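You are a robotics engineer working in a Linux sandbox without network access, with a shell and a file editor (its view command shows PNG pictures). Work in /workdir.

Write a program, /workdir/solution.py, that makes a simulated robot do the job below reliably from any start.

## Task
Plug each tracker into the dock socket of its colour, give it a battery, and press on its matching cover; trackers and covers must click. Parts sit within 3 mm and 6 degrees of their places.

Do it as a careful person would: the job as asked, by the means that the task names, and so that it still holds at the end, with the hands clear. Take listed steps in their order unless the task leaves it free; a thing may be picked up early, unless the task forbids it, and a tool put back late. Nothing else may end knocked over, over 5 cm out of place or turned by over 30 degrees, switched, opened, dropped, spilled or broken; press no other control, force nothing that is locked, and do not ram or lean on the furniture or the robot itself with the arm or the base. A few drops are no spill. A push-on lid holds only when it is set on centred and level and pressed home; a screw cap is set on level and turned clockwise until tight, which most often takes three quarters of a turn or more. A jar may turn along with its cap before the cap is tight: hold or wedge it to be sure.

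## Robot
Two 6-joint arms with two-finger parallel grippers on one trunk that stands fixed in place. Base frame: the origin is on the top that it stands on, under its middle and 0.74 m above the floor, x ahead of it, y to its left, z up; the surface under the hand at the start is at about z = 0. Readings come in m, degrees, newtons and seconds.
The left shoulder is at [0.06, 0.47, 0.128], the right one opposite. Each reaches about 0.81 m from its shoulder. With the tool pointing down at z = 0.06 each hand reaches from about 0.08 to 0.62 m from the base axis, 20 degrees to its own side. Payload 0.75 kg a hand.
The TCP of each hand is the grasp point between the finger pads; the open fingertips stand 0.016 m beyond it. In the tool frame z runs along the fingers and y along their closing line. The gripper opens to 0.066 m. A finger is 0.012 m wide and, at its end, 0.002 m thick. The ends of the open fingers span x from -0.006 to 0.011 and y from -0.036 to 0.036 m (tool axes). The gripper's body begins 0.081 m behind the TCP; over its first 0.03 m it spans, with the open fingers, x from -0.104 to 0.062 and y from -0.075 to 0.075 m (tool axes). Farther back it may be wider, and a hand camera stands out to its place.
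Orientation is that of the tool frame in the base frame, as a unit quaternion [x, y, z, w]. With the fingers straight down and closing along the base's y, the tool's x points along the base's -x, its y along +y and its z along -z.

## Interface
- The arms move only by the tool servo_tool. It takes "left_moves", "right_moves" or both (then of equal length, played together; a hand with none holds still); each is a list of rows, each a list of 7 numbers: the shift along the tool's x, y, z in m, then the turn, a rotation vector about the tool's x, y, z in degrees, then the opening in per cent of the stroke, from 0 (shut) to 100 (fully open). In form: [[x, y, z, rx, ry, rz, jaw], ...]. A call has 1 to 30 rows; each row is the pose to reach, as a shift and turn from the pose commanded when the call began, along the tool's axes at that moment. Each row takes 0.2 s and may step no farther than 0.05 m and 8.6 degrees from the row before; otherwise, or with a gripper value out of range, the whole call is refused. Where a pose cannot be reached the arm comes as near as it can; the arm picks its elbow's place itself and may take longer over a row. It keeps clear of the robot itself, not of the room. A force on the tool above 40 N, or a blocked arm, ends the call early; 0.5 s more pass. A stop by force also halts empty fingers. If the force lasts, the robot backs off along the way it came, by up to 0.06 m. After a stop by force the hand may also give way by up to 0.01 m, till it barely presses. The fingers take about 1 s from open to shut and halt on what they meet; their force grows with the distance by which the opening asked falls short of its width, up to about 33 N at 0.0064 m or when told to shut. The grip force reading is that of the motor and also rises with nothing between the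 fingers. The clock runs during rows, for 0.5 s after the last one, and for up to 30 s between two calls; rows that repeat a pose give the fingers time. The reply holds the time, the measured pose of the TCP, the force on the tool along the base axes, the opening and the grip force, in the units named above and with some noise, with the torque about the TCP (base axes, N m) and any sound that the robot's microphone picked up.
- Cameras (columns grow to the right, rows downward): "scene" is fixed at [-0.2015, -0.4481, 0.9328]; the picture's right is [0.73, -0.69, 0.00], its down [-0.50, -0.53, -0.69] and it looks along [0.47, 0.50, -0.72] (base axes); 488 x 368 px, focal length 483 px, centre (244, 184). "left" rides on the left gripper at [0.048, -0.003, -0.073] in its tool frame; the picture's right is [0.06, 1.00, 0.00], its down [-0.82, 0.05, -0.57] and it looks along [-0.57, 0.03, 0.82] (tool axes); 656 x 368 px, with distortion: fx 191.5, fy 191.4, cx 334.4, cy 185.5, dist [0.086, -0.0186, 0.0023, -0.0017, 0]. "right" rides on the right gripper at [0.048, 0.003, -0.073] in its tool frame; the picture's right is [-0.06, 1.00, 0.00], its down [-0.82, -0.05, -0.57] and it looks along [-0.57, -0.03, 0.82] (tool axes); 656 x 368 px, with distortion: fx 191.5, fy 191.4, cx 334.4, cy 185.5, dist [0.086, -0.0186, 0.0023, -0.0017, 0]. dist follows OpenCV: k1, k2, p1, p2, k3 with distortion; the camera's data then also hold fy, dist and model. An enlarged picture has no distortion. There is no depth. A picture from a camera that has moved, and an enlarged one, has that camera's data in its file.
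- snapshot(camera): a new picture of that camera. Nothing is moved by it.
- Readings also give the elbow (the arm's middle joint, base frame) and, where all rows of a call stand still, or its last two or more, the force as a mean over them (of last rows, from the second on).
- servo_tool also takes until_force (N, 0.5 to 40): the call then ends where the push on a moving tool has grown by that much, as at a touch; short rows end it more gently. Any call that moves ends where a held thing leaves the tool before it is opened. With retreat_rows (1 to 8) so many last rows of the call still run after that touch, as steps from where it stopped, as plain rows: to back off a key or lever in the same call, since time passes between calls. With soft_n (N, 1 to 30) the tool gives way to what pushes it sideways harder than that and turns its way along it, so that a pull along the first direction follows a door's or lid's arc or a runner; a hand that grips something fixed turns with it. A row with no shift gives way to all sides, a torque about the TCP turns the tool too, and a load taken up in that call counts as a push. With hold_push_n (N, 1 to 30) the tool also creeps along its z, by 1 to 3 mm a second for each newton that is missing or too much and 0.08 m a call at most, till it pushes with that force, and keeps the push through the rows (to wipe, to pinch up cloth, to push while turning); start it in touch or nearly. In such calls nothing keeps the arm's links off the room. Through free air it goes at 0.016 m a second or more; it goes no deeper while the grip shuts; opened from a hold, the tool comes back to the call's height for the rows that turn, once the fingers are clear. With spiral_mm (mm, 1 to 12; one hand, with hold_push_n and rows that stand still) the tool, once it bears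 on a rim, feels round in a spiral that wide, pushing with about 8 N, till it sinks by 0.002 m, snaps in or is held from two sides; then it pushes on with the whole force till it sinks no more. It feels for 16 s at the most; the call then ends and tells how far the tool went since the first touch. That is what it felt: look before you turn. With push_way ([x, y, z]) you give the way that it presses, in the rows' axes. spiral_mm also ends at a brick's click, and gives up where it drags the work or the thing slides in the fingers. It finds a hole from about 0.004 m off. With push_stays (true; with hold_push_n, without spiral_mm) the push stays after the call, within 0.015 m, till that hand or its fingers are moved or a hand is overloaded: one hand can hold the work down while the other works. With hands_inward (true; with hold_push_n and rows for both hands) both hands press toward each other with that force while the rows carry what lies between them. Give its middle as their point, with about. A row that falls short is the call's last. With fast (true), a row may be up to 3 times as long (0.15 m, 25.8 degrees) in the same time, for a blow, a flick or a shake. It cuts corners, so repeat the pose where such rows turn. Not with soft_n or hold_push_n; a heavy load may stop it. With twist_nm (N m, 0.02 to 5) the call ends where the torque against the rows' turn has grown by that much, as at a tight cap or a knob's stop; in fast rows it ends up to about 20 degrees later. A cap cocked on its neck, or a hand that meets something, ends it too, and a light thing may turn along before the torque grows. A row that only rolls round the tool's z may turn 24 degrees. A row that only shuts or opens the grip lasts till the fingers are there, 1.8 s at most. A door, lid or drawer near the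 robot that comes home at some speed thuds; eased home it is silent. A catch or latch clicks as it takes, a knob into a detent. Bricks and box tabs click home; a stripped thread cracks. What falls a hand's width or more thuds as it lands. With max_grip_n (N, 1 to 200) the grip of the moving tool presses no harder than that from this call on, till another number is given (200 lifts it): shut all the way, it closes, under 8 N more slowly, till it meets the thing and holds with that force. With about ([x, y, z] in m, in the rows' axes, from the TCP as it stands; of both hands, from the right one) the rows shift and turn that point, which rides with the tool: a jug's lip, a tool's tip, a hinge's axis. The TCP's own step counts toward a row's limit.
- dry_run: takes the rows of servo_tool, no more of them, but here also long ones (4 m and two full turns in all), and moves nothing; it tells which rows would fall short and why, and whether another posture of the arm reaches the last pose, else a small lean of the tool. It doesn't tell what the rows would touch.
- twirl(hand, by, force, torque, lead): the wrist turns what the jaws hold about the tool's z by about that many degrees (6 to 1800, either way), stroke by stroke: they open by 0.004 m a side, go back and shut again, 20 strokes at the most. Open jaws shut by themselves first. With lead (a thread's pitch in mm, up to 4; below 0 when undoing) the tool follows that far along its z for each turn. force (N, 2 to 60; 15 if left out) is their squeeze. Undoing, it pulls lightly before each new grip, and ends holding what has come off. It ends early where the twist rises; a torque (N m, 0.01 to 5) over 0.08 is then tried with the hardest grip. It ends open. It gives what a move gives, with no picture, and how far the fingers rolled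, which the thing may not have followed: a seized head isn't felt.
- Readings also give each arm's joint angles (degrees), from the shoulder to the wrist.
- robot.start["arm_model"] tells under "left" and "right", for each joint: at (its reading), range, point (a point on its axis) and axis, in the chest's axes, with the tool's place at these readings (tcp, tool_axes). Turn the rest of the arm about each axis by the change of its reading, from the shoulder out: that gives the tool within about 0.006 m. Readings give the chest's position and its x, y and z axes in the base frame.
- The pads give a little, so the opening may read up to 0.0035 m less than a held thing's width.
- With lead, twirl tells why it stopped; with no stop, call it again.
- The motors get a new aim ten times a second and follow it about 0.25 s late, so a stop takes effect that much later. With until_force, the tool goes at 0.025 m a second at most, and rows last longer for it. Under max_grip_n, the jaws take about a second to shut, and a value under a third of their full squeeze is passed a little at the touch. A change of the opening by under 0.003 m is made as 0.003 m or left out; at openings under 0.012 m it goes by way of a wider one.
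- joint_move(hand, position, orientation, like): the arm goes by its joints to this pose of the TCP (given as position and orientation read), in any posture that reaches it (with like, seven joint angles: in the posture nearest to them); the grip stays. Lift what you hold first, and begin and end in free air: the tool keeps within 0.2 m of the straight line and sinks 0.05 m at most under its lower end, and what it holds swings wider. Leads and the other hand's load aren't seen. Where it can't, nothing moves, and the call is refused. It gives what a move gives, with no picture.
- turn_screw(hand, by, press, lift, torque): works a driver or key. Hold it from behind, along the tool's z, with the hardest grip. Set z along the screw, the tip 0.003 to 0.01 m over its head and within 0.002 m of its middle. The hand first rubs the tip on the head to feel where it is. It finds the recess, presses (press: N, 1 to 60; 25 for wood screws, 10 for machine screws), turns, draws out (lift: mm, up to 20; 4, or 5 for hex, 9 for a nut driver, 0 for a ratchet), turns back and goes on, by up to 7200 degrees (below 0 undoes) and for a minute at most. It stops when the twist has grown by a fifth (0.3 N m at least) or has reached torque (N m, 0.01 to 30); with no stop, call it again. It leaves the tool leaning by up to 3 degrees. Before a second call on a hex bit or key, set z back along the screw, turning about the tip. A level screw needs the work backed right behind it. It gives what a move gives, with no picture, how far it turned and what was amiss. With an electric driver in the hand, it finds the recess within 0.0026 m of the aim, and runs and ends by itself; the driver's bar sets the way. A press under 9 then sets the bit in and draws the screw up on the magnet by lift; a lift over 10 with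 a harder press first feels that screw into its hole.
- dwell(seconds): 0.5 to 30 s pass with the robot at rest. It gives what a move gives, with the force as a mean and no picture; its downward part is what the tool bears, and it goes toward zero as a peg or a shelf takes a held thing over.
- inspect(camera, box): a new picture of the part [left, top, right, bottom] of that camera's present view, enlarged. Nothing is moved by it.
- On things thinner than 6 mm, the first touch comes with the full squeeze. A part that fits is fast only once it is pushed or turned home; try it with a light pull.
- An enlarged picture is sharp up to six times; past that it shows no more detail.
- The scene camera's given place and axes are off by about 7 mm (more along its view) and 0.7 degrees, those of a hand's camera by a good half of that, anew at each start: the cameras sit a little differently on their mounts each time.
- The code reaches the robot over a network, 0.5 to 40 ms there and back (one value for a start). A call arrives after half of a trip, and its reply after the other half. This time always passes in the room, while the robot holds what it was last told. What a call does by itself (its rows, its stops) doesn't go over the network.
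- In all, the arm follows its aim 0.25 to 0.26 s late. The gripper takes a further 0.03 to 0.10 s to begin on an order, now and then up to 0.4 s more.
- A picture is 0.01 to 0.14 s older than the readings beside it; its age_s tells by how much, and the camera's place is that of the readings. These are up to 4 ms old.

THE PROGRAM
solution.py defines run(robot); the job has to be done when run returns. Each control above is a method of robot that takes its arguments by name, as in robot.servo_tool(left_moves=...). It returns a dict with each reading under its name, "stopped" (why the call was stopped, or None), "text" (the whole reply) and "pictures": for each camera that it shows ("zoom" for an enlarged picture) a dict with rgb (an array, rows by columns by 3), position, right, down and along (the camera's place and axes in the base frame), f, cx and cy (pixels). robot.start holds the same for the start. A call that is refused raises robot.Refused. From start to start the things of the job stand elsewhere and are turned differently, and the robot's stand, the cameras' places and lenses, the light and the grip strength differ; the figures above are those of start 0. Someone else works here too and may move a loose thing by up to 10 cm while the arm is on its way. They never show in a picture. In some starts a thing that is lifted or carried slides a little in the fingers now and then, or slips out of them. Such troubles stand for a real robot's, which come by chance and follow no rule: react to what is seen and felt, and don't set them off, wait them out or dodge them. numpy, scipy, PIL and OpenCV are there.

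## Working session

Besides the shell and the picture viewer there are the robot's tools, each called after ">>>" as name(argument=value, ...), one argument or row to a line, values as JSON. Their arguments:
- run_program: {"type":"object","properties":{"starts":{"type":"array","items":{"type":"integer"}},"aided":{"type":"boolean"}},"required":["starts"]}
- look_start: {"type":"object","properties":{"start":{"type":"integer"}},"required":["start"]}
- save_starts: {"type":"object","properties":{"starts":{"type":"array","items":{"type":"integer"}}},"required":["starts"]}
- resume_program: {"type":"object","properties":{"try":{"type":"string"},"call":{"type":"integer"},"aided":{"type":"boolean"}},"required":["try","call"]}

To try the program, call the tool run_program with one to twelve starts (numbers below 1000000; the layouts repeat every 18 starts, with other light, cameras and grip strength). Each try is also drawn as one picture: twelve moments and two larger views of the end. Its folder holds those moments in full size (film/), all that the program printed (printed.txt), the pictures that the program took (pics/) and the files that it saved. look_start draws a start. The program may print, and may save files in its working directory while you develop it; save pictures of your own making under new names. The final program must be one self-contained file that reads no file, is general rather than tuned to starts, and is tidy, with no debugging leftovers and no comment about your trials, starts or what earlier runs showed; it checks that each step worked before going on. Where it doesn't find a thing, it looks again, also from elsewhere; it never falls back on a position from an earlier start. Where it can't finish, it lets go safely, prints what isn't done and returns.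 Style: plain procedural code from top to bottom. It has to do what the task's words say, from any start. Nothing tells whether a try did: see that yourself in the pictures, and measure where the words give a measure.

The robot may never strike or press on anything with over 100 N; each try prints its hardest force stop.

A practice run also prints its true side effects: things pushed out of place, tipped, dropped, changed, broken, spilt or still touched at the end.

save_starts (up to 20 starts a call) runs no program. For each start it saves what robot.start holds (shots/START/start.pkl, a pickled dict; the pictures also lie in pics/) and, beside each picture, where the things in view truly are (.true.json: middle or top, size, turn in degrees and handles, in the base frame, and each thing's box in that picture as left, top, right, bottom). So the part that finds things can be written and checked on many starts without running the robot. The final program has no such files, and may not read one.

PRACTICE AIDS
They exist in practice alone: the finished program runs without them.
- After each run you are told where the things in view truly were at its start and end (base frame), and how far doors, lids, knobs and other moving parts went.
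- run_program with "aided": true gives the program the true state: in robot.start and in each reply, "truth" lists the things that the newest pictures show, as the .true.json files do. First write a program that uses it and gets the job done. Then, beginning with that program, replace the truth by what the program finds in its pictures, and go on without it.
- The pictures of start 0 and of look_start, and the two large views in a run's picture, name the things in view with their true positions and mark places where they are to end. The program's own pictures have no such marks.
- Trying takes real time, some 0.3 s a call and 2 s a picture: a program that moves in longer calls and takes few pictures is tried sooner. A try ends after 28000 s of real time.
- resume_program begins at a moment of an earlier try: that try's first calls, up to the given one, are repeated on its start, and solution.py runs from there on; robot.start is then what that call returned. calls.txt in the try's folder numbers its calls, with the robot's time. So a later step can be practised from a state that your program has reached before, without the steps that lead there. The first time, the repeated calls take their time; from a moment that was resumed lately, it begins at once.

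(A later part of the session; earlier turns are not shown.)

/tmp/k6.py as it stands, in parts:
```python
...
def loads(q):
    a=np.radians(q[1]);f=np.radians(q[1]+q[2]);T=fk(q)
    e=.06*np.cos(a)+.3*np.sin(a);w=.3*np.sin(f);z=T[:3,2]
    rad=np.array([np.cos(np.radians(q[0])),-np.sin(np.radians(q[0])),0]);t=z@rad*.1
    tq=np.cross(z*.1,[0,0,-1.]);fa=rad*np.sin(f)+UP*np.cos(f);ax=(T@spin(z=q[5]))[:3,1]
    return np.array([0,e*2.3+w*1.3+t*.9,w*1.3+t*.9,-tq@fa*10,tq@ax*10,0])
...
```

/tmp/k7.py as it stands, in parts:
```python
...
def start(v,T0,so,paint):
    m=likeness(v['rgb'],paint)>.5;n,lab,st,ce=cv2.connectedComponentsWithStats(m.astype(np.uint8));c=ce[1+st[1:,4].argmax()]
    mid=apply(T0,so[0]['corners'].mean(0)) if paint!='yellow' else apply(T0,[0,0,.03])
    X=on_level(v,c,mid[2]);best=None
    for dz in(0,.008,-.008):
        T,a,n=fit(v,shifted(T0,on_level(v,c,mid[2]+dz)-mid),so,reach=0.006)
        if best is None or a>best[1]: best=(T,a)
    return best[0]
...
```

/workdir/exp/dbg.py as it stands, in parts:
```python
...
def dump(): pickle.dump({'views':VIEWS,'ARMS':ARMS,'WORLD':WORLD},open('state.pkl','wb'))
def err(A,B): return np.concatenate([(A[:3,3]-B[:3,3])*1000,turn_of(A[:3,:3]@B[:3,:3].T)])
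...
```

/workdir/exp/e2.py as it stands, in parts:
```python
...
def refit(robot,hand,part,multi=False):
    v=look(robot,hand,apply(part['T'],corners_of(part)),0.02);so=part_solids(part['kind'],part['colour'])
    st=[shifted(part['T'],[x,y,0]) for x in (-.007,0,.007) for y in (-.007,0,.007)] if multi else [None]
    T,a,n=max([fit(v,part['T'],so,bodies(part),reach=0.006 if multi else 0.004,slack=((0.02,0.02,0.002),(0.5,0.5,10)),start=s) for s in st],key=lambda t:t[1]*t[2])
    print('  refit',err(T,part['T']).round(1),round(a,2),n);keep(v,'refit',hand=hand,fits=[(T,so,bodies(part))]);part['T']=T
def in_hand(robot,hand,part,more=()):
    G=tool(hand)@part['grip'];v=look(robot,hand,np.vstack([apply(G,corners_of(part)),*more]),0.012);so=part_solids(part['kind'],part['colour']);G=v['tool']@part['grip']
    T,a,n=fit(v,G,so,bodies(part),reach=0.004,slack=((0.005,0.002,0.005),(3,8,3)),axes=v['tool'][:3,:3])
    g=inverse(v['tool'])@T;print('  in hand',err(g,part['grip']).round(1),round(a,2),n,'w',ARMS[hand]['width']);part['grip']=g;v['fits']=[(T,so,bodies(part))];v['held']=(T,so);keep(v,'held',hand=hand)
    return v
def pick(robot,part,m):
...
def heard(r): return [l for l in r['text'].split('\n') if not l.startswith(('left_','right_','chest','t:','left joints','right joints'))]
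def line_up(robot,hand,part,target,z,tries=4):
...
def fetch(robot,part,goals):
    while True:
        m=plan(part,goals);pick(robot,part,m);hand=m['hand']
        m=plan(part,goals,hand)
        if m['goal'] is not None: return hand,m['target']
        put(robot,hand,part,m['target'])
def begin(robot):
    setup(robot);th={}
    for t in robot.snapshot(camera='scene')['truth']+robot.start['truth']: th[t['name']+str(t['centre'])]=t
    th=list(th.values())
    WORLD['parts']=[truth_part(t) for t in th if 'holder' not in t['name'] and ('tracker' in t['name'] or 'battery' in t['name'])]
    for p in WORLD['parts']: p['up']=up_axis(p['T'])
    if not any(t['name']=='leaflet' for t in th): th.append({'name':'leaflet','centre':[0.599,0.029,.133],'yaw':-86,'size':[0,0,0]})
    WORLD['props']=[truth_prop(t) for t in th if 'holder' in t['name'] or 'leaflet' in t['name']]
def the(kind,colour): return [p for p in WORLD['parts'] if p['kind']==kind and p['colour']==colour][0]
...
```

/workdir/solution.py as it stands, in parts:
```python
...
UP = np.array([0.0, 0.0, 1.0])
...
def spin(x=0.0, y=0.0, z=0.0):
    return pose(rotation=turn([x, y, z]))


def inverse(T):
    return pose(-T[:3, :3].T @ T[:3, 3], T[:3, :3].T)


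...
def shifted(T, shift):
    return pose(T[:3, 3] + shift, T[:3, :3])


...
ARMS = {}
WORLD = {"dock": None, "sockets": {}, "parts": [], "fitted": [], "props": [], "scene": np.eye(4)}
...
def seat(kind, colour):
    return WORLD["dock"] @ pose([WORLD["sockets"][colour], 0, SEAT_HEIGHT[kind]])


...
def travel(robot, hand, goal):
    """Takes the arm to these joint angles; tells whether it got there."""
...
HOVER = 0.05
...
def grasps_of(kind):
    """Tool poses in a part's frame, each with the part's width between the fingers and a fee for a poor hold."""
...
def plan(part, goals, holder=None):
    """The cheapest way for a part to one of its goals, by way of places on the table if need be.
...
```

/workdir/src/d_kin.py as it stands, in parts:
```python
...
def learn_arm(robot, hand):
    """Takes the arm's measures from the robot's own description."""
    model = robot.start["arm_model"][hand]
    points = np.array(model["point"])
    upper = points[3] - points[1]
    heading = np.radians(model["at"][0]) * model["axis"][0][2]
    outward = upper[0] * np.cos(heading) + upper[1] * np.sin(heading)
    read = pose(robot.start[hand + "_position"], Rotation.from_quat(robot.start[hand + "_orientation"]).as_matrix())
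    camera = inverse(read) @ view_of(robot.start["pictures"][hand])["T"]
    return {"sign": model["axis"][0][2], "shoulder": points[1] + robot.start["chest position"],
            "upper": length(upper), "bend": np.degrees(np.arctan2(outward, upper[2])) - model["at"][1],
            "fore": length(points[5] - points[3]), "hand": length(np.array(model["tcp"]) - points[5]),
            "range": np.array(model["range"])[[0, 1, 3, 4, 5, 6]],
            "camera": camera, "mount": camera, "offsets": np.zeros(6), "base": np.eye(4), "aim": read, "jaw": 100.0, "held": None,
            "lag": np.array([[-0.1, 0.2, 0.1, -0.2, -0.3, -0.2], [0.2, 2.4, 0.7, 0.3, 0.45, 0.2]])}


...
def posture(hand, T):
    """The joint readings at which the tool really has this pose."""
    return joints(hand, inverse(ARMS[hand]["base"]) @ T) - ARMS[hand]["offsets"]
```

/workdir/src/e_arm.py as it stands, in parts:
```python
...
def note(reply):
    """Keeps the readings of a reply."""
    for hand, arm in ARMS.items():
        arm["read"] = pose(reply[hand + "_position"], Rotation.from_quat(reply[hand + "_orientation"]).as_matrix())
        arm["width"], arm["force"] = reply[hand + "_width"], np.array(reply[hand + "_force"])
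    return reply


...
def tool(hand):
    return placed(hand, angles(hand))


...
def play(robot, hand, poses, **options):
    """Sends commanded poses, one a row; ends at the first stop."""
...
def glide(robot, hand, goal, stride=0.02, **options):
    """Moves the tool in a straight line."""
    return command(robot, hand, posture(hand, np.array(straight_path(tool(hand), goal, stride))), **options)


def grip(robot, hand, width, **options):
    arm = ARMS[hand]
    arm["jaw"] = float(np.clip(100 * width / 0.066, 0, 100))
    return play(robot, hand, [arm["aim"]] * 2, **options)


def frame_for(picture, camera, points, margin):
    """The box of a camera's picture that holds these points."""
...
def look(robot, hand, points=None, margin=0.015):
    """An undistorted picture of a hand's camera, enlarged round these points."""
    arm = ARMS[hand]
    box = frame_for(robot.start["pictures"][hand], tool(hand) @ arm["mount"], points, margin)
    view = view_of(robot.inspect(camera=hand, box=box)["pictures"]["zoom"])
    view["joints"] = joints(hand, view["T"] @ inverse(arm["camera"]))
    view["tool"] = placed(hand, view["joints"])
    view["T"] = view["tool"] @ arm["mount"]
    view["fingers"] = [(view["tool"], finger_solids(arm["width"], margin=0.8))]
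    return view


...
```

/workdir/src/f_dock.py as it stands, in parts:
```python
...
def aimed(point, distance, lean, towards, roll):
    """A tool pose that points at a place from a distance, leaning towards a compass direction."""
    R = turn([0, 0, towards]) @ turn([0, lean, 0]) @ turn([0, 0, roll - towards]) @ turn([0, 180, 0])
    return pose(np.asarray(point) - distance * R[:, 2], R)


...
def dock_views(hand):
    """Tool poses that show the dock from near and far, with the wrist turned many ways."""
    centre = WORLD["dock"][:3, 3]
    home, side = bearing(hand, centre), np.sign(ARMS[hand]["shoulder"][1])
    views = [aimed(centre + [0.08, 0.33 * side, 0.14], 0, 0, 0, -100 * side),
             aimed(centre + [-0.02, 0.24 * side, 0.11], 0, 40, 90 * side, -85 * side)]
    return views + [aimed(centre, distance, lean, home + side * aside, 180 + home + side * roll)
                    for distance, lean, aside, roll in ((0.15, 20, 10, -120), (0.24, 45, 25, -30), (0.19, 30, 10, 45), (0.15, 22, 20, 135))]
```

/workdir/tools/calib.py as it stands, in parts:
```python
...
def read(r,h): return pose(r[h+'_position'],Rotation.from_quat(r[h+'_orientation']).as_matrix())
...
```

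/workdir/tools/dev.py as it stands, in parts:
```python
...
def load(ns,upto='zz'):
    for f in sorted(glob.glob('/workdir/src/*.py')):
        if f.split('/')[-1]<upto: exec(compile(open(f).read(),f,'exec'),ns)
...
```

```bash
cd /workdir && cat src/h_plan.py exp/dbg.py exp/truth.py exp/e2.py
```

```text
# ---------------------------------------------------------------- keeping clear

def box_round(T, corners, margin=0.0):
    low, high = np.min(corners, axis=0), np.max(corners, axis=0)
    return T @ pose((low + high) / 2), (high - low) / 2 + margin


def obstacles(without=None):
    """Boxes round everything on the table, and the bounds of the work space."""
    boxes = [box_round(WORLD["dock"], [(-0.135, -0.05, -DOCK_TOP), (0.135, 0.05, 0)]),
             box_round(WORLD["dock"], [(-0.158, -0.012, -DOCK_TOP), (0.158, 0.012, 0.006 - DOCK_TOP)]),
             box_round(np.eye(4), [(-0.3, -0.06, 0), (0.055, 0.06, 0.6)]),
             box_round(np.eye(4), [(0.71, -1, 0), (1, 1, 1)]), box_round(np.eye(4), [(-0.3, -1, 0), (-0.08, 1, 1)]),
             box_round(np.eye(4), [(-1, 0.67, 0), (1, 1, 1)]), box_round(np.eye(4), [(-1, -1, 0), (1, -0.67, 1)])]
    for arm in ARMS.values():
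        boxes += [box_round(pose(arm["shoulder"] * [1, 1, 0], turn([0, 0, a])), [(-0.1, -0.042, 0), (0.1, 0.042, 0.03)]) for a in (0, 45, 90, 135)]
        boxes.append(box_round(pose(arm["shoulder"] * [1, 1, 0]), [(-0.065, -0.065, 0), (0.065, 0.065, 0.17)]))
    for prop in WORLD["props"]:
        boxes += [(prop["T"] @ T, half) for T, half in prop["boxes"]]
    for part in WORLD["parts"] + WORLD["fitted"]:
        if part is not without and part["T"] is not None:
            boxes.append(box_round(part["T"], corners_of(part)))
    return boxes


def distance_to(boxes, points, radii=0.0):
    """The gap between balls and the nearest box."""
    gap = np.full(points.shape[:-1], 0.1)
    flat = points.reshape(-1, 3)
    low, high = flat.min(0) - 0.12, flat.max(0) + 0.12
    for T, half in boxes:
        span = np.abs(T[:3, :3]) @ half
        if (T[:3, 3] + span > low).all() and (T[:3, 3] - span < high).all():
            outside = np.abs((points - T[:3, 3]) @ T[:3, :3]) - half
            gap = np.minimum(gap, np.linalg.norm(np.maximum(outside, 0), axis=-1) + np.minimum(outside.max(-1), 0) - radii)
    return gap


def grid(low, high, step):
    axes = [np.linspace(a, b, 1 + int(np.ceil((b - a) / step))) for a, b in zip(low, high)]
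    return np.stack(np.meshgrid(*axes), -1).reshape(-1, len(axes))


@functools.lru_cache
def hand_balls(width):
    """Balls (x, y, z, radius) that fill the hand, in the tool frame."""
    balls = []
    for finger in finger_solids(width)[::2]:
        tip, root = finger["corners"][:4], finger["corners"][4:]
        for share in (0, 0.12, 0.26, 0.42, 0.6, 0.8, 1):
            ring = tip + share * (root - tip)
            balls += [(*p, 0) for p in (*ring, ring[2:].mean(0))]
    body = [((-26, -69, -105), (24, 69, -75)), ((-98, -17, -130), (-44, 17, -87)), ((42, -15, -104), (56, 15, -77))]
    body += [((-16, y - 10, -55), (14, y + 10, -55)) for y in (-width / MM / 2 - 20, width / MM / 2 + 20)]
    for low, high in body:
        balls += [(*p * MM, 0.012) for p in grid(low, high, 22)]
    return np.array(balls + [(0, 0, z, 0.045) for z in (-0.14, -0.17, -0.2)])


def clearance(hand, postures, width, boxes, held=None):
    """For each posture, how far the hand, the forearm and a held part stay from the boxes, and from the table."""
    arm, T = ARMS[hand], placed(hand, postures)
    balls = hand_balls(round(width, 3))
    wrist = len(balls) - 1
    if held is not None:
        corners = corners_of(held)
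        points = apply(held["grip"], grid(corners.min(0), corners.max(0), 0.02))
        balls = np.vstack([balls, np.column_stack([points, np.zeros(len(points))])])
    points = balls[:, :3] @ np.swapaxes(T[:, :3, :3], 1, 2) + T[:, None, :3, 3]
    fore = (axis_turns(2, arm["sign"] * postures[:, 0]) @ axis_turns(1, postures[:, 1] + postures[:, 2]))[:, None, :, 2]
    points = np.concatenate([points, points[:, wrist, None] - fore * np.linspace(0.05, 0.3, 6)[:, None]], axis=1)
    radii = np.concatenate([balls[:, 3], np.full(6, 0.04)])
    return distance_to(boxes, points, radii).min(1), (points[..., 2] - radii).min(1)


def strain(hand, q):
    """The cost of postures: none in the middle of the joints' ranges, infinite at their ends."""
    low, high = ARMS[hand]["range"].T
    low = np.maximum(low, [-50, -50, 20, -110, 12, -175])
    high = np.minimum(high, [125, 70, 165, 110, 126, 175])
    room = np.minimum(q - low, high - q) / [2, 1, 1.5, 2, 1, 1]
    return np.where(room.min(-1) > 4, (np.maximum(14 - room, 0) ** 2).sum(-1) / 100, np.inf)


def tucked(q, side=None):
    return np.array([q[0] if side is None else side, -26, 118, 0, 88, q[5]])


def route(hand, goal):
    """Joint angles through which the arm gets to the goal clear of everything, or None."""
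    arm, start = ARMS[hand], angles(hand)
    boxes = obstacles(arm["held"])

    def gaps(*stops):
        dense = np.vstack([stops[0]] + [joint_path(hand, a, b, 0.02) for a, b in zip(stops, stops[1:])])
        return np.minimum(*clearance(hand, dense, max(arm["width"], arm["jaw"] * 0.00066), boxes, arm["held"]))

    def exits(q):
        raised = [q + [0, -a, b, 0, a - b, 0] for a, b in ((6, 0), (12, 0), (20, 8), (30, 22))]
        raised = [np.minimum(p, ARMS[hand]["range"][:, 1] - 5) for p in raised]
        least = min(gaps(q)[0] - 0.003, 0.02)
        return [[]] + [stops for stops in [[p] for p in raised] + [[raised[1], tucked(q)]] if gaps(q, *stops).min() > least]

    pairs = [(out, back) for out in exits(start) for back in exits(goal)]
    pairs.sort(key=lambda pair: sum(start[1] - q[1] for q in pair[0]) + sum(goal[1] - q[1] for q in pair[1]) + 100 * (max(map(len, pair)) > 1))
    for need in (0.035, 0.02, 0.008):
        for out, back in pairs:
            gap = gaps(([start] + out)[-1], ([goal] + back)[-1])
            if gap.min() > need or len(gap) < 4 and gap.min() > min(gap[0], gap[-1]) - 0.003:
                return out + back[::-1] + [goal]
    return None


def travel(robot, hand, goal):
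    """Takes the arm to these joint angles; tells whether it got there."""
    stops = route(hand, goal)
    if stops is None:
        return False
    path = []
    for a, b in zip([angles(hand)] + stops, stops):
        path += list(joint_path(hand, a, b)) + [b]
    return not command(robot, hand, path[:-1], rest=2)["stopped"]


# ---------------------------------------------------------------- planning the moves of a part

TIP = np.array([0.0033, 0.0, 0.016])
HOVER = 0.05


@functools.lru_cache
def grasps_of(kind):
    """Tool poses in a part's frame, each with the part's width between the fingers and a fee for a poor hold."""
    corners, body = corners_of({"kind": kind, "colour": None}), part_solids(kind, None)[0]["corners"]
    found = []
    for closing, side, quarter, angle in itertools.product(range(3), (1, -1), range(4), (-40, -30, -20, -10, 0, 10, 20, 30, 40, 45)):
        y = side * np.eye(3)[closing]
        z = turn(y * (90 * quarter + angle)) @ np.eye(3)[closing - 1]
        R = np.column_stack([np.cross(y, z), y, z])
        middle = body.mean(0)
        middle[closing] = (corners[:, closing].min() + corners[:, closing].max()) / 2
        skin = (np.ptp(body, axis=0) / 2 / np.maximum(np.abs(z), 1e-6)).min()
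        depth = min(skin + 0.004, 0.018)
        if kind == "battery":
            depth = 0.011 if z[2] < -0.85 else min(skin + 0.0025 * np.cos(np.radians(2 * angle)), 0.018)
        for deep, fee in [(depth, 0.0)] + [(0.008, 1.0)] * bool(abs(angle) <= 20 and depth > 0.01):
            tip = middle + z * (deep - skin)
            found.append((pose(tip - R @ TIP, R), np.ptp(corners[:, closing]), fee + (0.0, 0.2, 0.8)[closing]))
    return [np.array(column) for column in zip(*found)]


def best_opening(hand, T, width, boxes):
    """The opening with which the fingers go down to this pose best, and their clearance."""
    column = posture(hand, np.array([shifted(T, UP * z) for z in (0, 0.4 * HOVER, HOVER)]))
    for spare in (0.016, 0.011, 0.007):
        gap = clearance(hand, column, min(width + spare, 0.066), boxes)[0].min()
        if gap > 0.003:
            break
    return min(width + spare, 0.066), gap - (0.016 - spare) / 4


def free_spots(boxes):
    """Well spread places on the table with room round them."""
    points = grid((0.12, -0.42, 0.01), (0.5, 0.42, 0.01), 0.02)
    room = np.minimum(distance_to(boxes, points), 0.085)
    spots = []
    for k in np.argsort(np.abs(points[:, 1]) * 0.01 - room):
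        if room[k] > 0.042 and all(length(points[k, :2] - p[:2]) > 0.05 for p, _ in spots):
            spots.append((points[k] * [1, 1, 0], (0.085 - room[k]) * 15))
    return spots


def plan(part, goals, holder=None):
    """The cheapest way for a part to one of its goals, by way of places on the table if need be.

    Gives the cost and the first move: the hand, the grasp, its width, where the part goes and the goal's number.
    With a holder, the part is in that hand already.
    """
    boxes = obstacles(part)
    grasps, widths, holds = grasps_of(part["kind"])
    if holder:
        grasps = np.concatenate([grasps, [inverse(part["grip"])]])
        widths, holds = np.append(widths, part["width"]), np.append(holds, 0)
    ups = {(0, 0, 1), part["up"]} | ({(0, 1, 0)} if part["up"] == (0, 0, -1) else set())
    places, fees = list(goals) + [part["T"]], [0.0] * (len(goals) + 1)
    for (point, fee), up in itertools.product(free_spots(boxes), ups):
        lying = resting(part["kind"], up)
        places += [pose(point, turn([0, 0, yaw])) @ lying for yaw in range(0, 360, 30)]
        fees += [2.5 + fee] * 12
    places, fees, start = np.array(places), np.array(fees), len(goals)

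    lean = np.degrees(np.arccos(np.clip(-places[:, 2, :3] @ grasps[:, :3, 2].T, -1, 1)))
    askew = np.abs(places[:, 2, :3] @ grasps[:, :3, 1].T)
    usable = (lean < 56) & (askew < 0.45)
    usable[:start] &= lean[:start] < 25
    price = (lean / 45) ** 2 + holds
    price[:start] += (lean[:start] / 14) ** 2
    cost = np.full((len(places), 2, len(grasps)), np.inf)
    balls = hand_balls(0.066)
    for g in np.flatnonzero(usable.any(0)):
        lowest = (places[:, 2, :3] @ apply(grasps[g], balls[:, :3]).T - balls[:, 3]).min(1) + places[:, 2, 3]
        usable[:, g] &= lowest > 0.001
        price[:, g] += np.maximum(0.006 - lowest, 0) * 100
    i, g = np.nonzero(usable)
    for h, hand in enumerate(HANDS):
        low = places[i] @ grasps[g]
        high = pose(UP * HOVER) @ low
        cost[i, h, g] = price[i, g] + np.maximum(strain(hand, posture(hand, low)), strain(hand, posture(hand, high)))
    checked = ~np.isfinite(cost)
    if holder:
        cost[start], checked[start] = np.inf, True
        cost[start, HANDS.index(holder), -1] = 0

    for _ in range(400):
        value = np.where(np.arange(len(places)) < start, 0.0, np.inf)
        for _ in range(4):
            onward = cost + (value + fees)[:, None, None]
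            onward[start] = np.inf
            through = cost + onward.min(0)
            value[start:] = through.reshape(len(places), -1).min(1)[start:]
        if not np.isfinite(value[start]):
            return None
        steps, here = [], start
        while here >= start and len(steps) < 8:
            h, g = np.unravel_index(through[here].argmin(), through[here].shape)
            steps += [(here, h, g), (int(onward[:, h, g].argmin()), h, g)]
            here = steps[-1][0]
        fresh = [step for step in steps if not checked[step]]
        if not fresh:
            target, h, g = steps[1]
            return {"cost": value[start], "hand": HANDS[h], "grasp": grasps[g], "width": widths[g],
                    "target": places[target], "goal": target if target < start else None, "steps": steps}
        for i, h, g in fresh:
            gap = best_opening(HANDS[h], places[i] @ grasps[g], widths[g], boxes)[1]
            cost[i, h, g] += np.inf if gap < (-0.005 if i == start else 0.002) else (max(0.0, 0.014 - gap) / 0.008) ** 2
            checked[i, h, g] = True
    return None
import pickle,time
np.set_printoptions(precision=2,suppress=True,linewidth=200)
VIEWS=[]
def keep(view,tag,**more):
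    v=dict(view);v['rgb']=np.clip(view['rgb']+0.5,0,255).astype(np.uint8);v['tag']=tag;v.update(more);VIEWS.append(v)
    cv2.imwrite(f'v{len(VIEWS):03d}_{tag}.png',v['rgb'][:,:,::-1])
def dump(): pickle.dump({'views':VIEWS,'ARMS':ARMS,'WORLD':WORLD},open('state.pkl','wb'))
def err(A,B): return np.concatenate([(A[:3,3]-B[:3,3])*1000,turn_of(A[:3,:3]@B[:3,:3].T)])
def go(robot,hand,T):
    return command(robot,hand,joint_path(hand,angles(hand),posture(hand,T)),rest=2)
def park(hand): return aimed([0.28,ARMS[hand]['shoulder'][1],0.25],0,0,0,0)
def setup(robot):
    for h in HANDS: ARMS[h]=learn_arm(robot,h)
    note(robot.start)
    for h in HANDS: go(robot,h,park(h))
    mounts={}
    for h in HANDS:
        mounts[h],a=measure_mount(robot,h);print(h,'mount',err(mounts[h],ARMS[h]['camera']),a);ARMS[h]['mount']=mounts[h]
    v=view_of(robot.inspect(camera='scene',box=[0,0,488,368])['pictures']['zoom']);keep(v,'scene')
    WORLD['dock'],WORLD['sockets']=find_dock(v)
    S=[]
    for h in HANDS:
        for T in dock_views(h):
            go(robot,h,T);v=look(robot,h,apply(WORLD['dock'],[(x,y,0) for x in(-.12,.12) for y in(-.03,.03)]),0.03);keep(v,'dock',hand=h);s=sight_dock(v)
            if s is None: print('no dock');continue
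            S.append((h,v,*s));t=time.process_time();r=calibrate(S,mounts);print(h,len(s[0]),round(r,2),end='; ')
        go(robot,h,park(h))
    for h in HANDS: print(h,ARMS[h]['offsets'],err(ARMS[h]['mount'],mounts[h]),ARMS[h]['lag'])
def truth_part(t):
    n=t['name'];kind='battery' if 'battery' in n else 'cover' if 'cover' in n else 'tracker'
    colour='yellow' if kind=='battery' else n.split()[0]
    R=turn([0,0,t['yaw']])@turn([t['tilt'],0,0]);c={'tracker':0.009,'cover':0.0125,'battery':0.016}[kind]
    return {'kind':kind,'colour':colour,'T':pose(np.array(t['centre'])-R[:,2]*c,R)}
def truth_prop(t):
    T=pose([*t['centre'][:2],0],turn([0,0,t['yaw']]));s=np.array(t['size'])
    if t['name']=='leaflet':
        return {'T':T,'boxes':[box_round(pose([0,-0.06,0],turn([-25,0,0])),[(-.21,0,0),(.21,.04,.297)],0.01),box_round(np.eye(4),[(-.21,0,0),(.21,.14,.13)])]}
    return {'T':T,'boxes':[box_round(np.eye(4),[(-s[0]/2,-s[1]/2,0),(s[0]/2,s[1]/2,s[2])])]}
def settle(robot,hand,goal,within=0.0007,tries=4):
    o=[]
    for _ in range(tries):
        e=err(tool(hand),goal);o.append(e[:3].round(1))
        if length(e[:2])<within*1000 and abs(e[2])<1.5 and length(e[3:])<1: break
        glide(robot,hand,goal)
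    print('  settle',*o,err(tool(hand),goal).round(1))
def bodies(without=None):
    return [(WORLD['dock'],dock_solids(WORLD['sockets']))]+[(p['T'],part_solids(p['kind'],p['colour'])) for p in WORLD['parts']+WORLD['fitted'] if p is not without and p['T'] is not None]
def refit(robot,hand,part,multi=False):
    v=look(robot,hand,apply(part['T'],corners_of(part)),0.02);so=part_solids(part['kind'],part['colour'])
    st=[shifted(part['T'],[x,y,0]) for x in (-.007,0,.007) for y in (-.007,0,.007)] if multi else [None]
    T,a,n=max([fit(v,part['T'],so,bodies(part),reach=0.006 if multi else 0.004,slack=((0.02,0.02,0.002),(0.5,0.5,10)),start=s) for s in st],key=lambda t:t[1]*t[2])
    print('  refit',err(T,part['T']).round(1),round(a,2),n);keep(v,'refit',hand=hand,fits=[(T,so,bodies(part))]);part['T']=T
def in_hand(robot,hand,part,more=()):
    G=tool(hand)@part['grip'];v=look(robot,hand,np.vstack([apply(G,corners_of(part)),*more]),0.012);so=part_solids(part['kind'],part['colour']);G=v['tool']@part['grip']
    T,a,n=fit(v,G,so,bodies(part),reach=0.004,slack=((0.005,0.002,0.005),(3,8,3)),axes=v['tool'][:3,:3])
    g=inverse(v['tool'])@T;print('  in hand',err(g,part['grip']).round(1),round(a,2),n,'w',ARMS[hand]['width']);part['grip']=g;v['fits']=[(T,so,bodies(part))];v['held']=(T,so);keep(v,'held',hand=hand)
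    return v
def pick(robot,part,m):
    hand=m['hand'];arm=ARMS[hand];other=HANDS[hand=='left']
    travel(robot,other,tucked(np.zeros(6)))
    T=part['T']@m['grasp'];w=best_opening(hand,T,m['width'],obstacles(part))[0];arm['jaw']=w/0.00066
    print('pick',part['kind'],part['colour'],hand,'lean',np.degrees(np.arccos(-T[2,2])).round(),m['width'],posture(hand,T).round(),travel(robot,hand,posture(hand,shifted(T,UP*HOVER))))
    refit(robot,hand,part,True)
    glide(robot,hand,shifted(part['T']@m['grasp'],UP*0.025));settle(robot,hand,shifted(part['T']@m['grasp'],UP*0.02),0.0015);refit(robot,hand,part)
    glide(robot,hand,part['T']@m['grasp'],0.008);settle(robot,hand,part['T']@m['grasp'],0.0012);refit(robot,hand,part)
    r=grip(robot,hand,0);print('  grip',arm['width'],r[hand+'_finger_force'],r['stopped'])
    part['grip']=inverse(tool(hand))@part['T'];part['width']=m['width'];arm['held']=part;in_hand(robot,hand,part)
    glide(robot,hand,shifted(tool(hand),UP*HOVER));in_hand(robot,hand,part)
def put(robot,hand,part,target):
    arm=ARMS[hand];goal=lambda z:shifted(target,UP*z)@inverse(part['grip'])
    print('put',target[:3,3],posture(hand,goal(0)).round(),travel(robot,hand,posture(hand,goal(HOVER))));in_hand(robot,hand,part)
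    glide(robot,hand,goal(0.01));settle(robot,hand,goal(0.006),0.002)
    for z in (0.002,-0.001,-0.004):
        glide(robot,hand,goal(z),0.003);print('  down',z,err(tool(hand),goal(0)).round(1),arm['force'])
    in_hand(robot,hand,part);part['T']=tool(hand)@part['grip'];part['up']=up_axis(part['T'])
    grip(robot,hand,part['width']+0.016);arm['held']=None;refit(robot,hand,part)
    glide(robot,hand,shifted(tool(hand),UP*HOVER),0.01);refit(robot,hand,part)
def heard(r): return [l for l in r['text'].split('\n') if not l.startswith(('left_','right_','chest','t:','left joints','right joints'))]
def line_up(robot,hand,part,target,z,tries=4):
    for k in range(tries):
        v=in_hand(robot,hand,part,[apply(target,[(x,y,0) for x in(-.04,.04) for y in(-.035,.035)])])
        so=dock_solids(WORLD['sockets'])
        for p in WORLD['fitted']:
            D=inverse(WORLD['dock'])@p['T'];so=so+[solid(*np.split(apply(D,s['corners'])/MM,2),s['paint']) for s in part_solids(p['kind'],p['colour'])]
        D,a,n=fit(v,WORLD['dock'],so,[v['held']],reach=0.003,slack=(0.003,0.4));VIEWS[-1]['fits']=v['fits']+[(D,so,[v['held']])]
        seen=D@inverse(WORLD['dock'])@target;e=err(v['held'][0],shifted(seen,UP*z))
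        print('  dock',err(seen,target).round(1),round(a,2),n,'miss',e.round(1))
        goal=shifted(seen,UP*z)@inverse(part['grip'])
        if length(e[:2])<0.6 and abs(e[2])<2 and length(e[3:])<1.2: break
        glide(robot,hand,goal,0.01);settle(robot,hand,goal,0.0005)
    return seen
def fetch(robot,part,goals):
    while True:
        m=plan(part,goals);pick(robot,part,m);hand=m['hand']
        m=plan(part,goals,hand)
        if m['goal'] is not None: return hand,m['target']
        put(robot,hand,part,m['target'])
def begin(robot):
    setup(robot);th={}
    for t in robot.snapshot(camera='scene')['truth']+robot.start['truth']: th[t['name']+str(t['centre'])]=t
    th=list(th.values())
    WORLD['parts']=[truth_part(t) for t in th if 'holder' not in t['name'] and ('tracker' in t['name'] or 'battery' in t['name'])]
    for p in WORLD['parts']: p['up']=up_axis(p['T'])
    if not any(t['name']=='leaflet' for t in th): th.append({'name':'leaflet','centre':[0.599,0.029,.133],'yaw':-86,'size':[0,0,0]})
    WORLD['props']=[truth_prop(t) for t in th if 'holder' in t['name'] or 'leaflet' in t['name']]
def the(kind,colour): return [p for p in WORLD['parts'] if p['kind']==kind and p['colour']==colour][0]
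def body(robot):
    begin(robot)
    for kind,colour,top in (('tracker','blue',0.012),('battery','yellow',0.016),('cover','blue',0.022)):
        part=the(kind,colour)
        hand,target=fetch(robot,part,[seat(kind,'blue')@spin(z=a) for a in ((0,) if kind=='tracker' else (0,180))]);arm=ARMS[hand]
        print('insert',hand,travel(robot,hand,posture(hand,shifted(target,UP*HOVER)@inverse(part['grip']))))
        glide(robot,hand,shifted(target,UP*(top+0.012))@inverse(part['grip']))
        seen=line_up(robot,hand,part,target,top+0.004)
        goal=lambda z:shifted(seen,UP*z)@inverse(part['grip'])
        for z in np.arange(top,-0.001,-0.004):
            r=glide(robot,hand,goal(z),0.002);print('  in',round(z,3),err(tool(hand),goal(0)).round(1),arm['force'],r[hand+'_moment'],heard(r))
        in_hand(robot,hand,part)
        for k in range(8):
            r=play(robot,hand,[shifted(arm['aim'],-UP*0.002*j) for j in (1,2,3,3)]);print('  push',k,err(tool(hand),goal(0)).round(1),err(arm['aim'],arm['read'])[:3].round(1),arm['force'],r[hand+'_moment'],heard(r))
            if 'click' in r['text'] or r['stopped'] or kind=='battery' and k==1: break
        in_hand(robot,hand,part)
        r=glide(robot,hand,tool(hand));print(heard(r),err(tool(hand),goal(0)).round(1))
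        grip(robot,hand,part['width']+0.012);arm['held']=None;part['T']=seen;refit(robot,hand,part)
        glide(robot,hand,shifted(tool(hand),UP*HOVER),0.01);refit(robot,hand,part)
        WORLD['parts']=[p for p in WORLD['parts'] if p is not part];WORLD['fitted'].append(part);part['T']=target
def run(robot):
    try: body(robot)
    finally: dump()
```

View /workdir/start0/pics/000_scene.png

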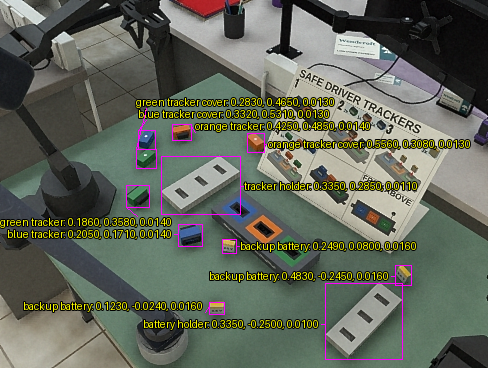

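```bash
cd /workdir && cat tools/dev.py tools/draw.py tools/show.py tools/tile.py tools/build.py; cat /tmp/g.py; ls runs runs/012*; cat shots/0/pics/000_scene.true.json | head -c 2500; cat runs/012*/calls.txt | tail -5
```

```text
import glob,pickle,numpy as np,cv2,sys
np.set_printoptions(precision=3,suppress=True,linewidth=200)
def load(ns,upto='zz'):
    for f in sorted(glob.glob('/workdir/src/*.py')):
        if f.split('/')[-1]<upto: exec(compile(open(f).read(),f,'exec'),ns)
def pics(run):
    L=pickle.load(open(f'/workdir/runs/{run}/log.pkl','rb'));o={}
    for tag,r,c in L:
        if isinstance(r.get('pictures'),dict) and r['pictures'] and tag not in('mv','jm','start','dw'):
            o[tag]=(list(r['pictures'].values())[0],c)
    return o
def state(run):
    d=pickle.load(open(glob.glob(f'/workdir/runs/{run}*/state.pkl')[0],'rb'))
    for v in d['views']: v['rgb']=v['rgb'].astype(np.float32)
    return d
def draw(view,fits,path=None,scale=1):
    im=np.clip(view['rgb'],0,255).astype(np.uint8)[:,:,::-1].copy()
    if scale!=1: im=cv2.resize(im,None,fx=scale,fy=scale,interpolation=cv2.INTER_CUBIC)
    for T,solids,others in fits:
        p=visible_edges(view,T,solids,others)
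        if len(p['local'])==0: continue
        off,sure=find_edges(view,p,max(2,0.0005/pixel_size(view,T)))
        for u,o,s in zip(p['pixels'],off,sure):
            q=np.round((u+0.5)*scale-0.5).astype(int)
            cv2.circle(im,(int(q[0]),int(q[1])),1,(255,255,255) if s>0.2 and abs(o)<1.4 else (255,0,255),-1)
    if path: cv2.imwrite(path,im)
    return im
def sheet(ims,path,cols=3,scale=1):
    h=max(i.shape[0] for i in ims); w=max(i.shape[1] for i in ims)
    M=np.zeros(((len(ims)+cols-1)//cols*h,cols*w,3),np.uint8)
    for k,i in enumerate(ims): M[k//cols*h:k//cols*h+i.shape[0],k%cols*w:k%cols*w+i.shape[1]]=i
    if scale!=1: M=cv2.resize(M,None,fx=scale,fy=scale,interpolation=cv2.INTER_AREA)
    cv2.imwrite(path,M)
"""show.py run cols scale idx... : overlay fits of kept views"""
exec(open('/workdir/tools/dev.py').read());load(globals());exec(open('/workdir/tools/draw.py').read())
d=state(sys.argv[1]);V=d['views']
if len(sys.argv)==2: print(' '.join(f"{i}:{v['tag']}" for i,v in enumerate(V)));sys.exit()
ims=[]
for i in sys.argv[4:]:
    v=V[int(i)];im=draw(v,v.get('fits',[]));cv2.putText(im,f"{i} {v['tag']}",(4,16),0,.6,(0,255,255),1);ims.append(im)
sheet(ims,'/workdir/view/a.png',int(sys.argv[2]),float(sys.argv[3]))
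import sys, cv2, numpy as np
out=sys.argv[1]; cols=int(sys.argv[2]); scale=float(sys.argv[3]); fs=sys.argv[4:]
ims=[cv2.imread(f) for f in fs]
h=max(i.shape[0] for i in ims); w=max(i.shape[1] for i in ims)
rows=(len(ims)+cols-1)//cols
M=np.zeros((rows*h,cols*w,3),np.uint8)
for k,i in enumerate(ims):
    i=i.copy(); cv2.putText(i,fs[k].split('/')[-1][:-4],(3,14),0,0.5,(0,255,255),1)
    M[k//cols*h:k//cols*h+i.shape[0],k%cols*w:k%cols*w+i.shape[1]]=i
if scale!=1: M=cv2.resize(M,None,fx=scale,fy=scale,interpolation=cv2.INTER_AREA if scale<1 else cv2.INTER_CUBIC)
cv2.imwrite(out,M)
"""build.py [exp files...] : concatenates src (+ exp) to solution.py"""
import glob,sys
s=''.join(open(f).read() for f in sorted(glob.glob('/workdir/src/*.py')))
for f in sys.argv[1:]: s+='\n\n'+open(f).read()
open('/workdir/solution.py','w').write(s)
compile(s,'solution.py','exec');print(len(s.splitlines()),'lines')
exec(open('/workdir/tools/dev.py').read());load(globals());exec(open('/workdir/exp/truth.py').read())
import json,time,sys
class R: pass
DOCKS={}
def layout(s):
    r=R();r.start=pickle.load(open(f'/workdir/shots/{s}/start.pkl','rb'))
    for h in HANDS: ARMS[h]=learn_arm(r,h)
    note(r.start)
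    th={}
    for f in glob.glob(f'/workdir/shots/{s}/pics/*.true.json'):
        for t in json.load(open(f))['things']: th[t['name']+str(t['centre'])]=t
    th=list(th.values())
    WORLD['parts']=[truth_part(t) for t in th if 'holder' not in t['name'] and ('tracker' in t['name'] or 'battery' in t['name'])]
    for p in WORLD['parts']: p['up']=up_axis(p['T'])
    WORLD['props']=[truth_prop(t) for t in th if 'holder' in t['name'] or 'leaflet' in t['name']];WORLD['fitted']=[]
    b=[t for t in th if t['name']=='battery holder'][0]['centre']
    WORLD['dock']=pose([b[0],b[1]+.3,.035],turn([0,0,-90]));WORLD['sockets']=dict(zip(COLOURS,(-.085,0,.085)))
    return r
if __name__=='__main__':
  for s in range(18):
    layout(s);o=[];t=time.time()
    for kind in ('tracker','battery','cover'):
        for p in [p for p in WORLD['parts'] if p['kind']==kind]:
            cols=COLOURS if kind=='battery' else [p['colour']]
            goals=[seat(kind,c)@spin(z=a) for c in cols for a in ((0,) if kind=='tracker' else (0,180))]
            m=plan(p,goals)
            o.append(kind[0]+p['colour'][0]+(':None' if m is None else f":{len(m['steps'])//2}/{m['cost']:.1f}"))
    print(s,WORLD['dock'][:2,3],' '.join(o),round(time.time()-t,1))
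runs:
002_start1
003_start0
004_start0
005_start0
006_start0
007_start0
008_start0
009_start0
010_start0
011_start0
011_start3
011_start7
012_start0

runs/012_start0:
calls.txt
film
film.png
pics
printed.txt
solution.py
state.pkl
v001_scene.png
v002_dock.png
v003_dock.png
v004_dock.png
v005_dock.png
v006_dock.png
v007_dock.png
v008_dock.png
v009_dock.png
v010_dock.png
v011_dock.png
v012_dock.png
v013_dock.png
v014_refit.png
v015_refit.png
v016_refit.png
v017_held.png
v018_held.png
v019_held.png
v020_held.png
v021_refit.png
v022_refit.png
v023_refit.png
v024_refit.png
v025_refit.png
v026_held.png
v027_held.png
v028_held.png
v029_held.png
v030_held.png
v031_held.png
v032_held.png
v033_held.png
v034_refit.png
v035_refit.png
v036_refit.png
v037_refit.png
v038_refit.png
v039_held.png
v040_held.png
v041_held.png
v042_held.png
v043_refit.png
v044_refit.png
v045_refit.png
v046_refit.png
v047_refit.png
v048_held.png
v049_held.png
v050_held.png
v051_held.png
v052_refit.png
v053_refit.png
v054_refit.png
v055_refit.png
v056_refit.png
v057_held.png
v058_held.png
v059_held.png
v060_held.png
v061_refit.png
v062_refit.png
v063_refit.png
v064_refit.png
v065_refit.png
v066_held.png
v067_held.png
v068_held.png
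v069_held.png
v070_refit.png
v071_refit.png
v072_refit.png
v073_refit.png
v074_refit.png
v075_held.png
v076_held.png
v077_held.png
v078_held.png
v079_held.png
v080_held.png
v081_refit.png
v082_refit.png
v083_refit.png
v084_refit.png
v085_refit.png
v086_held.png
v087_held.png
v088_held.png
v089_held.png
v090_held.png
v091_held.png
v092_held.png
v093_held.png
v094_refit.png
v095_refit.png
{"time_s": 0.0, "things": [{"name": "backup battery", "centre": [0.123, -0.024, 0.016], "size": [0.03, 0.012, 0.032], "yaw": 138.0, "tilt": 0, "foot_top_z": [0.0, 0.032], "box": [209, 302, 224, 314]}, {"name": "backup battery", "centre": [0.249, 0.08, 0.016], "size": [0.03, 0.012, 0.032], "yaw": -56.0, "tilt": 0, "foot_top_z": [0.0, 0.032], "box": [222, 239, 236, 253]}, {"name": "backup battery", "centre": [0.483, -0.245, 0.016], "size": [0.03, 0.012, 0.032], "yaw": -105.0, "tilt": 0, "foot_top_z": [0.0, 0.032], "box": [395, 265, 411, 285]}, {"name": "blue tracker", "centre": [0.205, 0.171, 0.014], "size": [0.05, 0.028, 0.042], "yaw": -24.0, "tilt": 90, "foot_top_z": [0.0, 0.028], "box": [178, 224, 202, 246]}, {"name": "blue tracker cover", "centre": [0.332, 0.531, 0.013], "size": [0.05, 0.028, 0.025], "yaw": 31.0, "tilt": 0, "foot_top_z": [0.0, 0.025], "box": [138, 130, 155, 149]}, {"name": "orange tracker", "centre": [0.425, 0.485, 0.014], "size": [0.05, 0.028, 0.042], "yaw": 156.0, "tilt": 90, "foot_top_z": [0.0, 0.028], "box": [172, 124, 191, 140]}, {"name": "orange tracker cover", "centre": [0.556, 0.308, 0.013], "size": [0.05, 0.028, 0.025], "yaw": 81.0, "tilt": 0, "foot_top_z": [0.0, 0.025], "box": [247, 133, 264, 152]}, {"name": "green tracker", "centre": [0.186, 0.358, 0.014], "size": [0.05, 0.028, 0.042], "yaw": -170.0, "tilt": 90, "foot_top_z": [0.0, 0.028], "box": [126, 185, 149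, 207]}, {"name": "green tracker cover", "centre": [0.283, 0.465, 0.013], "size": [0.05, 0.028, 0.025], "yaw": 12.0, "tilt": 0, "foot_top_z": [0.0, 0.025], "box": [136, 149, 156, 168]}, {"name": "battery holder", "centre": [0.335, -0.25, 0.01], "size": [0.06, 0.18, 0.02], "yaw": -90.0, "tilt": 0, "foot_top_z": [0.0, 0.02], "box": [325, 283, 402, 359]}, {"name": "tracker holder", "centre": [0.335, 0.285, 0.011], "size": [0.085, 0.2, 0.022], "yaw": -90.0, "tilt": 0, "foot_top_z": [0.0, 0.022], "box": [161, 156, 240, 214]}]}292 375.2 s servo_tool
293 376.4 s servo_tool
294 376.4 s inspect
295 378.4 s servo_tool
296 378.4 s inspect
```

```bash
cd /workdir && python3 - <<'E'
import re
p='src/d_kin.py';s=open(p).read()
s=s.replace('''            "range": np.array(model["range"])[[0, 1, 3, 4, 5, 6]],
''','''            "range": np.array(model["range"])[[0, 1, 3, 4, 5, 6]], "lens": robot.start["pictures"][hand],
''')
open(p,'w').write(s)
p='src/e_arm.py';s=open(p).read()
s=s.replace('frame_for(robot.start["pictures"][hand], ','frame_for(arm["lens"], ')
open(p,'w').write(s)
p='src/f_dock.py';s=open(p).read()
s=s.replace('''    views = [aimed(centre + [0.08, 0.33 * side, 0.14], 0, 0, 0, -100 * side),
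             aimed(centre + [-0.02, 0.24 * side, 0.11], 0, 40, 90 * side, -85 * side)]
    return views + [aimed(centre, distance, lean, home + side * aside, 180 + home + side * roll)
                    for distance, lean, aside, roll in ((0.15, 20, 10, -120), (0.24, 45, 25, -30), (0.19, 30, 10, 45), (0.15, 22, 20, 135))]''',
'''    views = [aimed(centre, distance, lean, home + side * aside, 180 + home + side * roll)
             for distance, lean, aside, roll in ((0.19, 30, 10, 45), (0.15, 22, 20, 135), (0.24, 45, 25, -30), (0.15, 20, 10, -120))]
    return views + [aimed(centre + [-0.02, 0.24 * side, 0.11], 0, 40, 90 * side, -85 * side),
                    aimed(centre + [0.08, 0.33 * side, 0.14], 0, 0, 0, -100 * side)]''')
open(p,'w').write(s)
E
cat >> exp/dbg.py <<'E'
class Rec:
    def __init__(s,robot,n=0): s.r=robot;s.n=n;s.start=robot.start
    def __getattr__(s,k):
        f=getattr(s.r,k)
        def g(**a):
            s.n+=1;r=f(**a);s.last=r;return r
        return g
def checkpoint(robot,name,**more):
    pickle.dump({'n':robot.n,'ARMS':ARMS,'WORLD':WORLD,**more},open(f'ck_{name}.pkl','wb'));print('CK',name,robot.n)
def restore(robot):
    import base64,zlib
    d=pickle.loads(zlib.decompress(base64.b64decode(STATE)));ARMS.update(d['ARMS']);WORLD.update(d['WORLD']);robot.n=d['n'];return d
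E
cat > tools/build.py <<'E'
"""build.py [exp files or ck_*.pkl ...] : concatenates src (+ exp) to solution.py"""
import glob,sys,base64,zlib,pickle
import numpy as np
s=''.join(open(f).read() for f in sorted(glob.glob('/workdir/src/*.py')))
for f in sys.argv[1:]:
    if f.endswith('.pkl'):
        d=pickle.load(open(glob.glob(f)[0],'rb'));print('call',d['n'])
        for a in d['ARMS'].values(): a['lens']={**a['lens'],'rgb':np.zeros(a['lens']['rgb'].shape[:2]+(0,),np.uint8)}
        s+='\n\nSTATE=%r\n'%base64.b64encode(zlib.compress(pickle.dumps(d)))
    else: s+='\n\n'+open(f).read()
open('/workdir/solution.py','w').write(s)
compile(s,'solution.py','exec');print(len(s.splitlines()),'lines')
E
cat > exp/e3.py <<'E'
def seek(robot,hand,force,width):
    arm=ARMS[hand];way=tool(hand)[:3,:3].T@-UP;t0=robot.last['t']
    r=note(robot.servo_tool(**{hand+'_moves':[[0,0,0,0,0,0,arm['jaw']]]*3},hold_push_n=force,spiral_mm=width,push_way=[float(x) for x in way]))
    print('  seek',round(r['t']-t0,1),heard(r),arm['force'])
    return r
def body(robot):
    begin(robot)
    for kind,colour,top in (('tracker','blue',0.012),('battery','yellow',0.016)):
        part=the(kind,colour)
        goals=[seat(kind,'blue')@spin(z=a) for a in ((0,) if kind=='tracker' else (0,180))]
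        if kind=='battery':
            g,w,f=grasps_of('battery');f[np.isclose(w,0.0296)]+=30
            part=min([p for p in WORLD['parts'] if p['kind']==kind],key=lambda p:plan(p,goals)['cost'])
            m=plan(part,goals);print(m['goal'],m['cost']);pick(robot,part,m);hand,target=m['hand'],m['target']
        else: hand,target=fetch(robot,part,goals)
        arm=ARMS[hand]
        print('insert',hand,travel(robot,hand,posture(hand,shifted(target,UP*HOVER)@inverse(part['grip']))))
        glide(robot,hand,shifted(target,UP*(top+0.012))@inverse(part['grip']))
        seen=line_up(robot,hand,part,target,top+0.004,2)
        checkpoint(robot,kind,hand=hand,part=part,seen=seen,top=top)
        if kind=='battery': return
        goal=lambda z:shifted(seen,UP*z)@inverse(part['grip'])
        glide(robot,hand,shifted(goal(top+0.002),[0.002,0.002,0]));print(err(tool(hand),goal(0)).round(1))
        seek(robot,hand,25,4);print(err(tool(hand),goal(0)).round(1))
        for k in range(2):
            r=play(robot,hand,[arm['aim']]*2);print(err(tool(hand),goal(0)).round(1),arm['force'])
        in_hand(robot,hand,part)
        arm['aim']=arm['read']
        grip(robot,hand,part['width']+0.012);arm['held']=None;part['T']=seen;print(err(tool(hand),goal(0)).round(1));refit(robot,hand,part)
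        for z in (0.03,0.06,0.05):
            glide(robot,hand,goal(z),0.01);print(err(tool(hand),goal(z)).round(1),err(arm['aim'],arm['read']).round(1))
        r=note(robot.joint_move(hand=hand,position=[float(x) for x in arm['aim'][:3,3]],orientation=[float(x) for x in Rotation.from_matrix(arm['aim'][:3,:3]).as_quat()]));print('jm',heard(r),r['t'],err(tool(hand),goal(z)).round(1),err(arm['aim'],arm['read']).round(1))
        WORLD['parts']=[p for p in WORLD['parts'] if p is not part];WORLD['fitted'].append(part);part['T']=target
def run(robot):
    robot=Rec(robot)
    try: body(robot)
    finally: dump()
E
python3 tools/build.py exp/dbg.py exp/truth.py exp/e2.py exp/e3.py
```

```text
1064 lines
```

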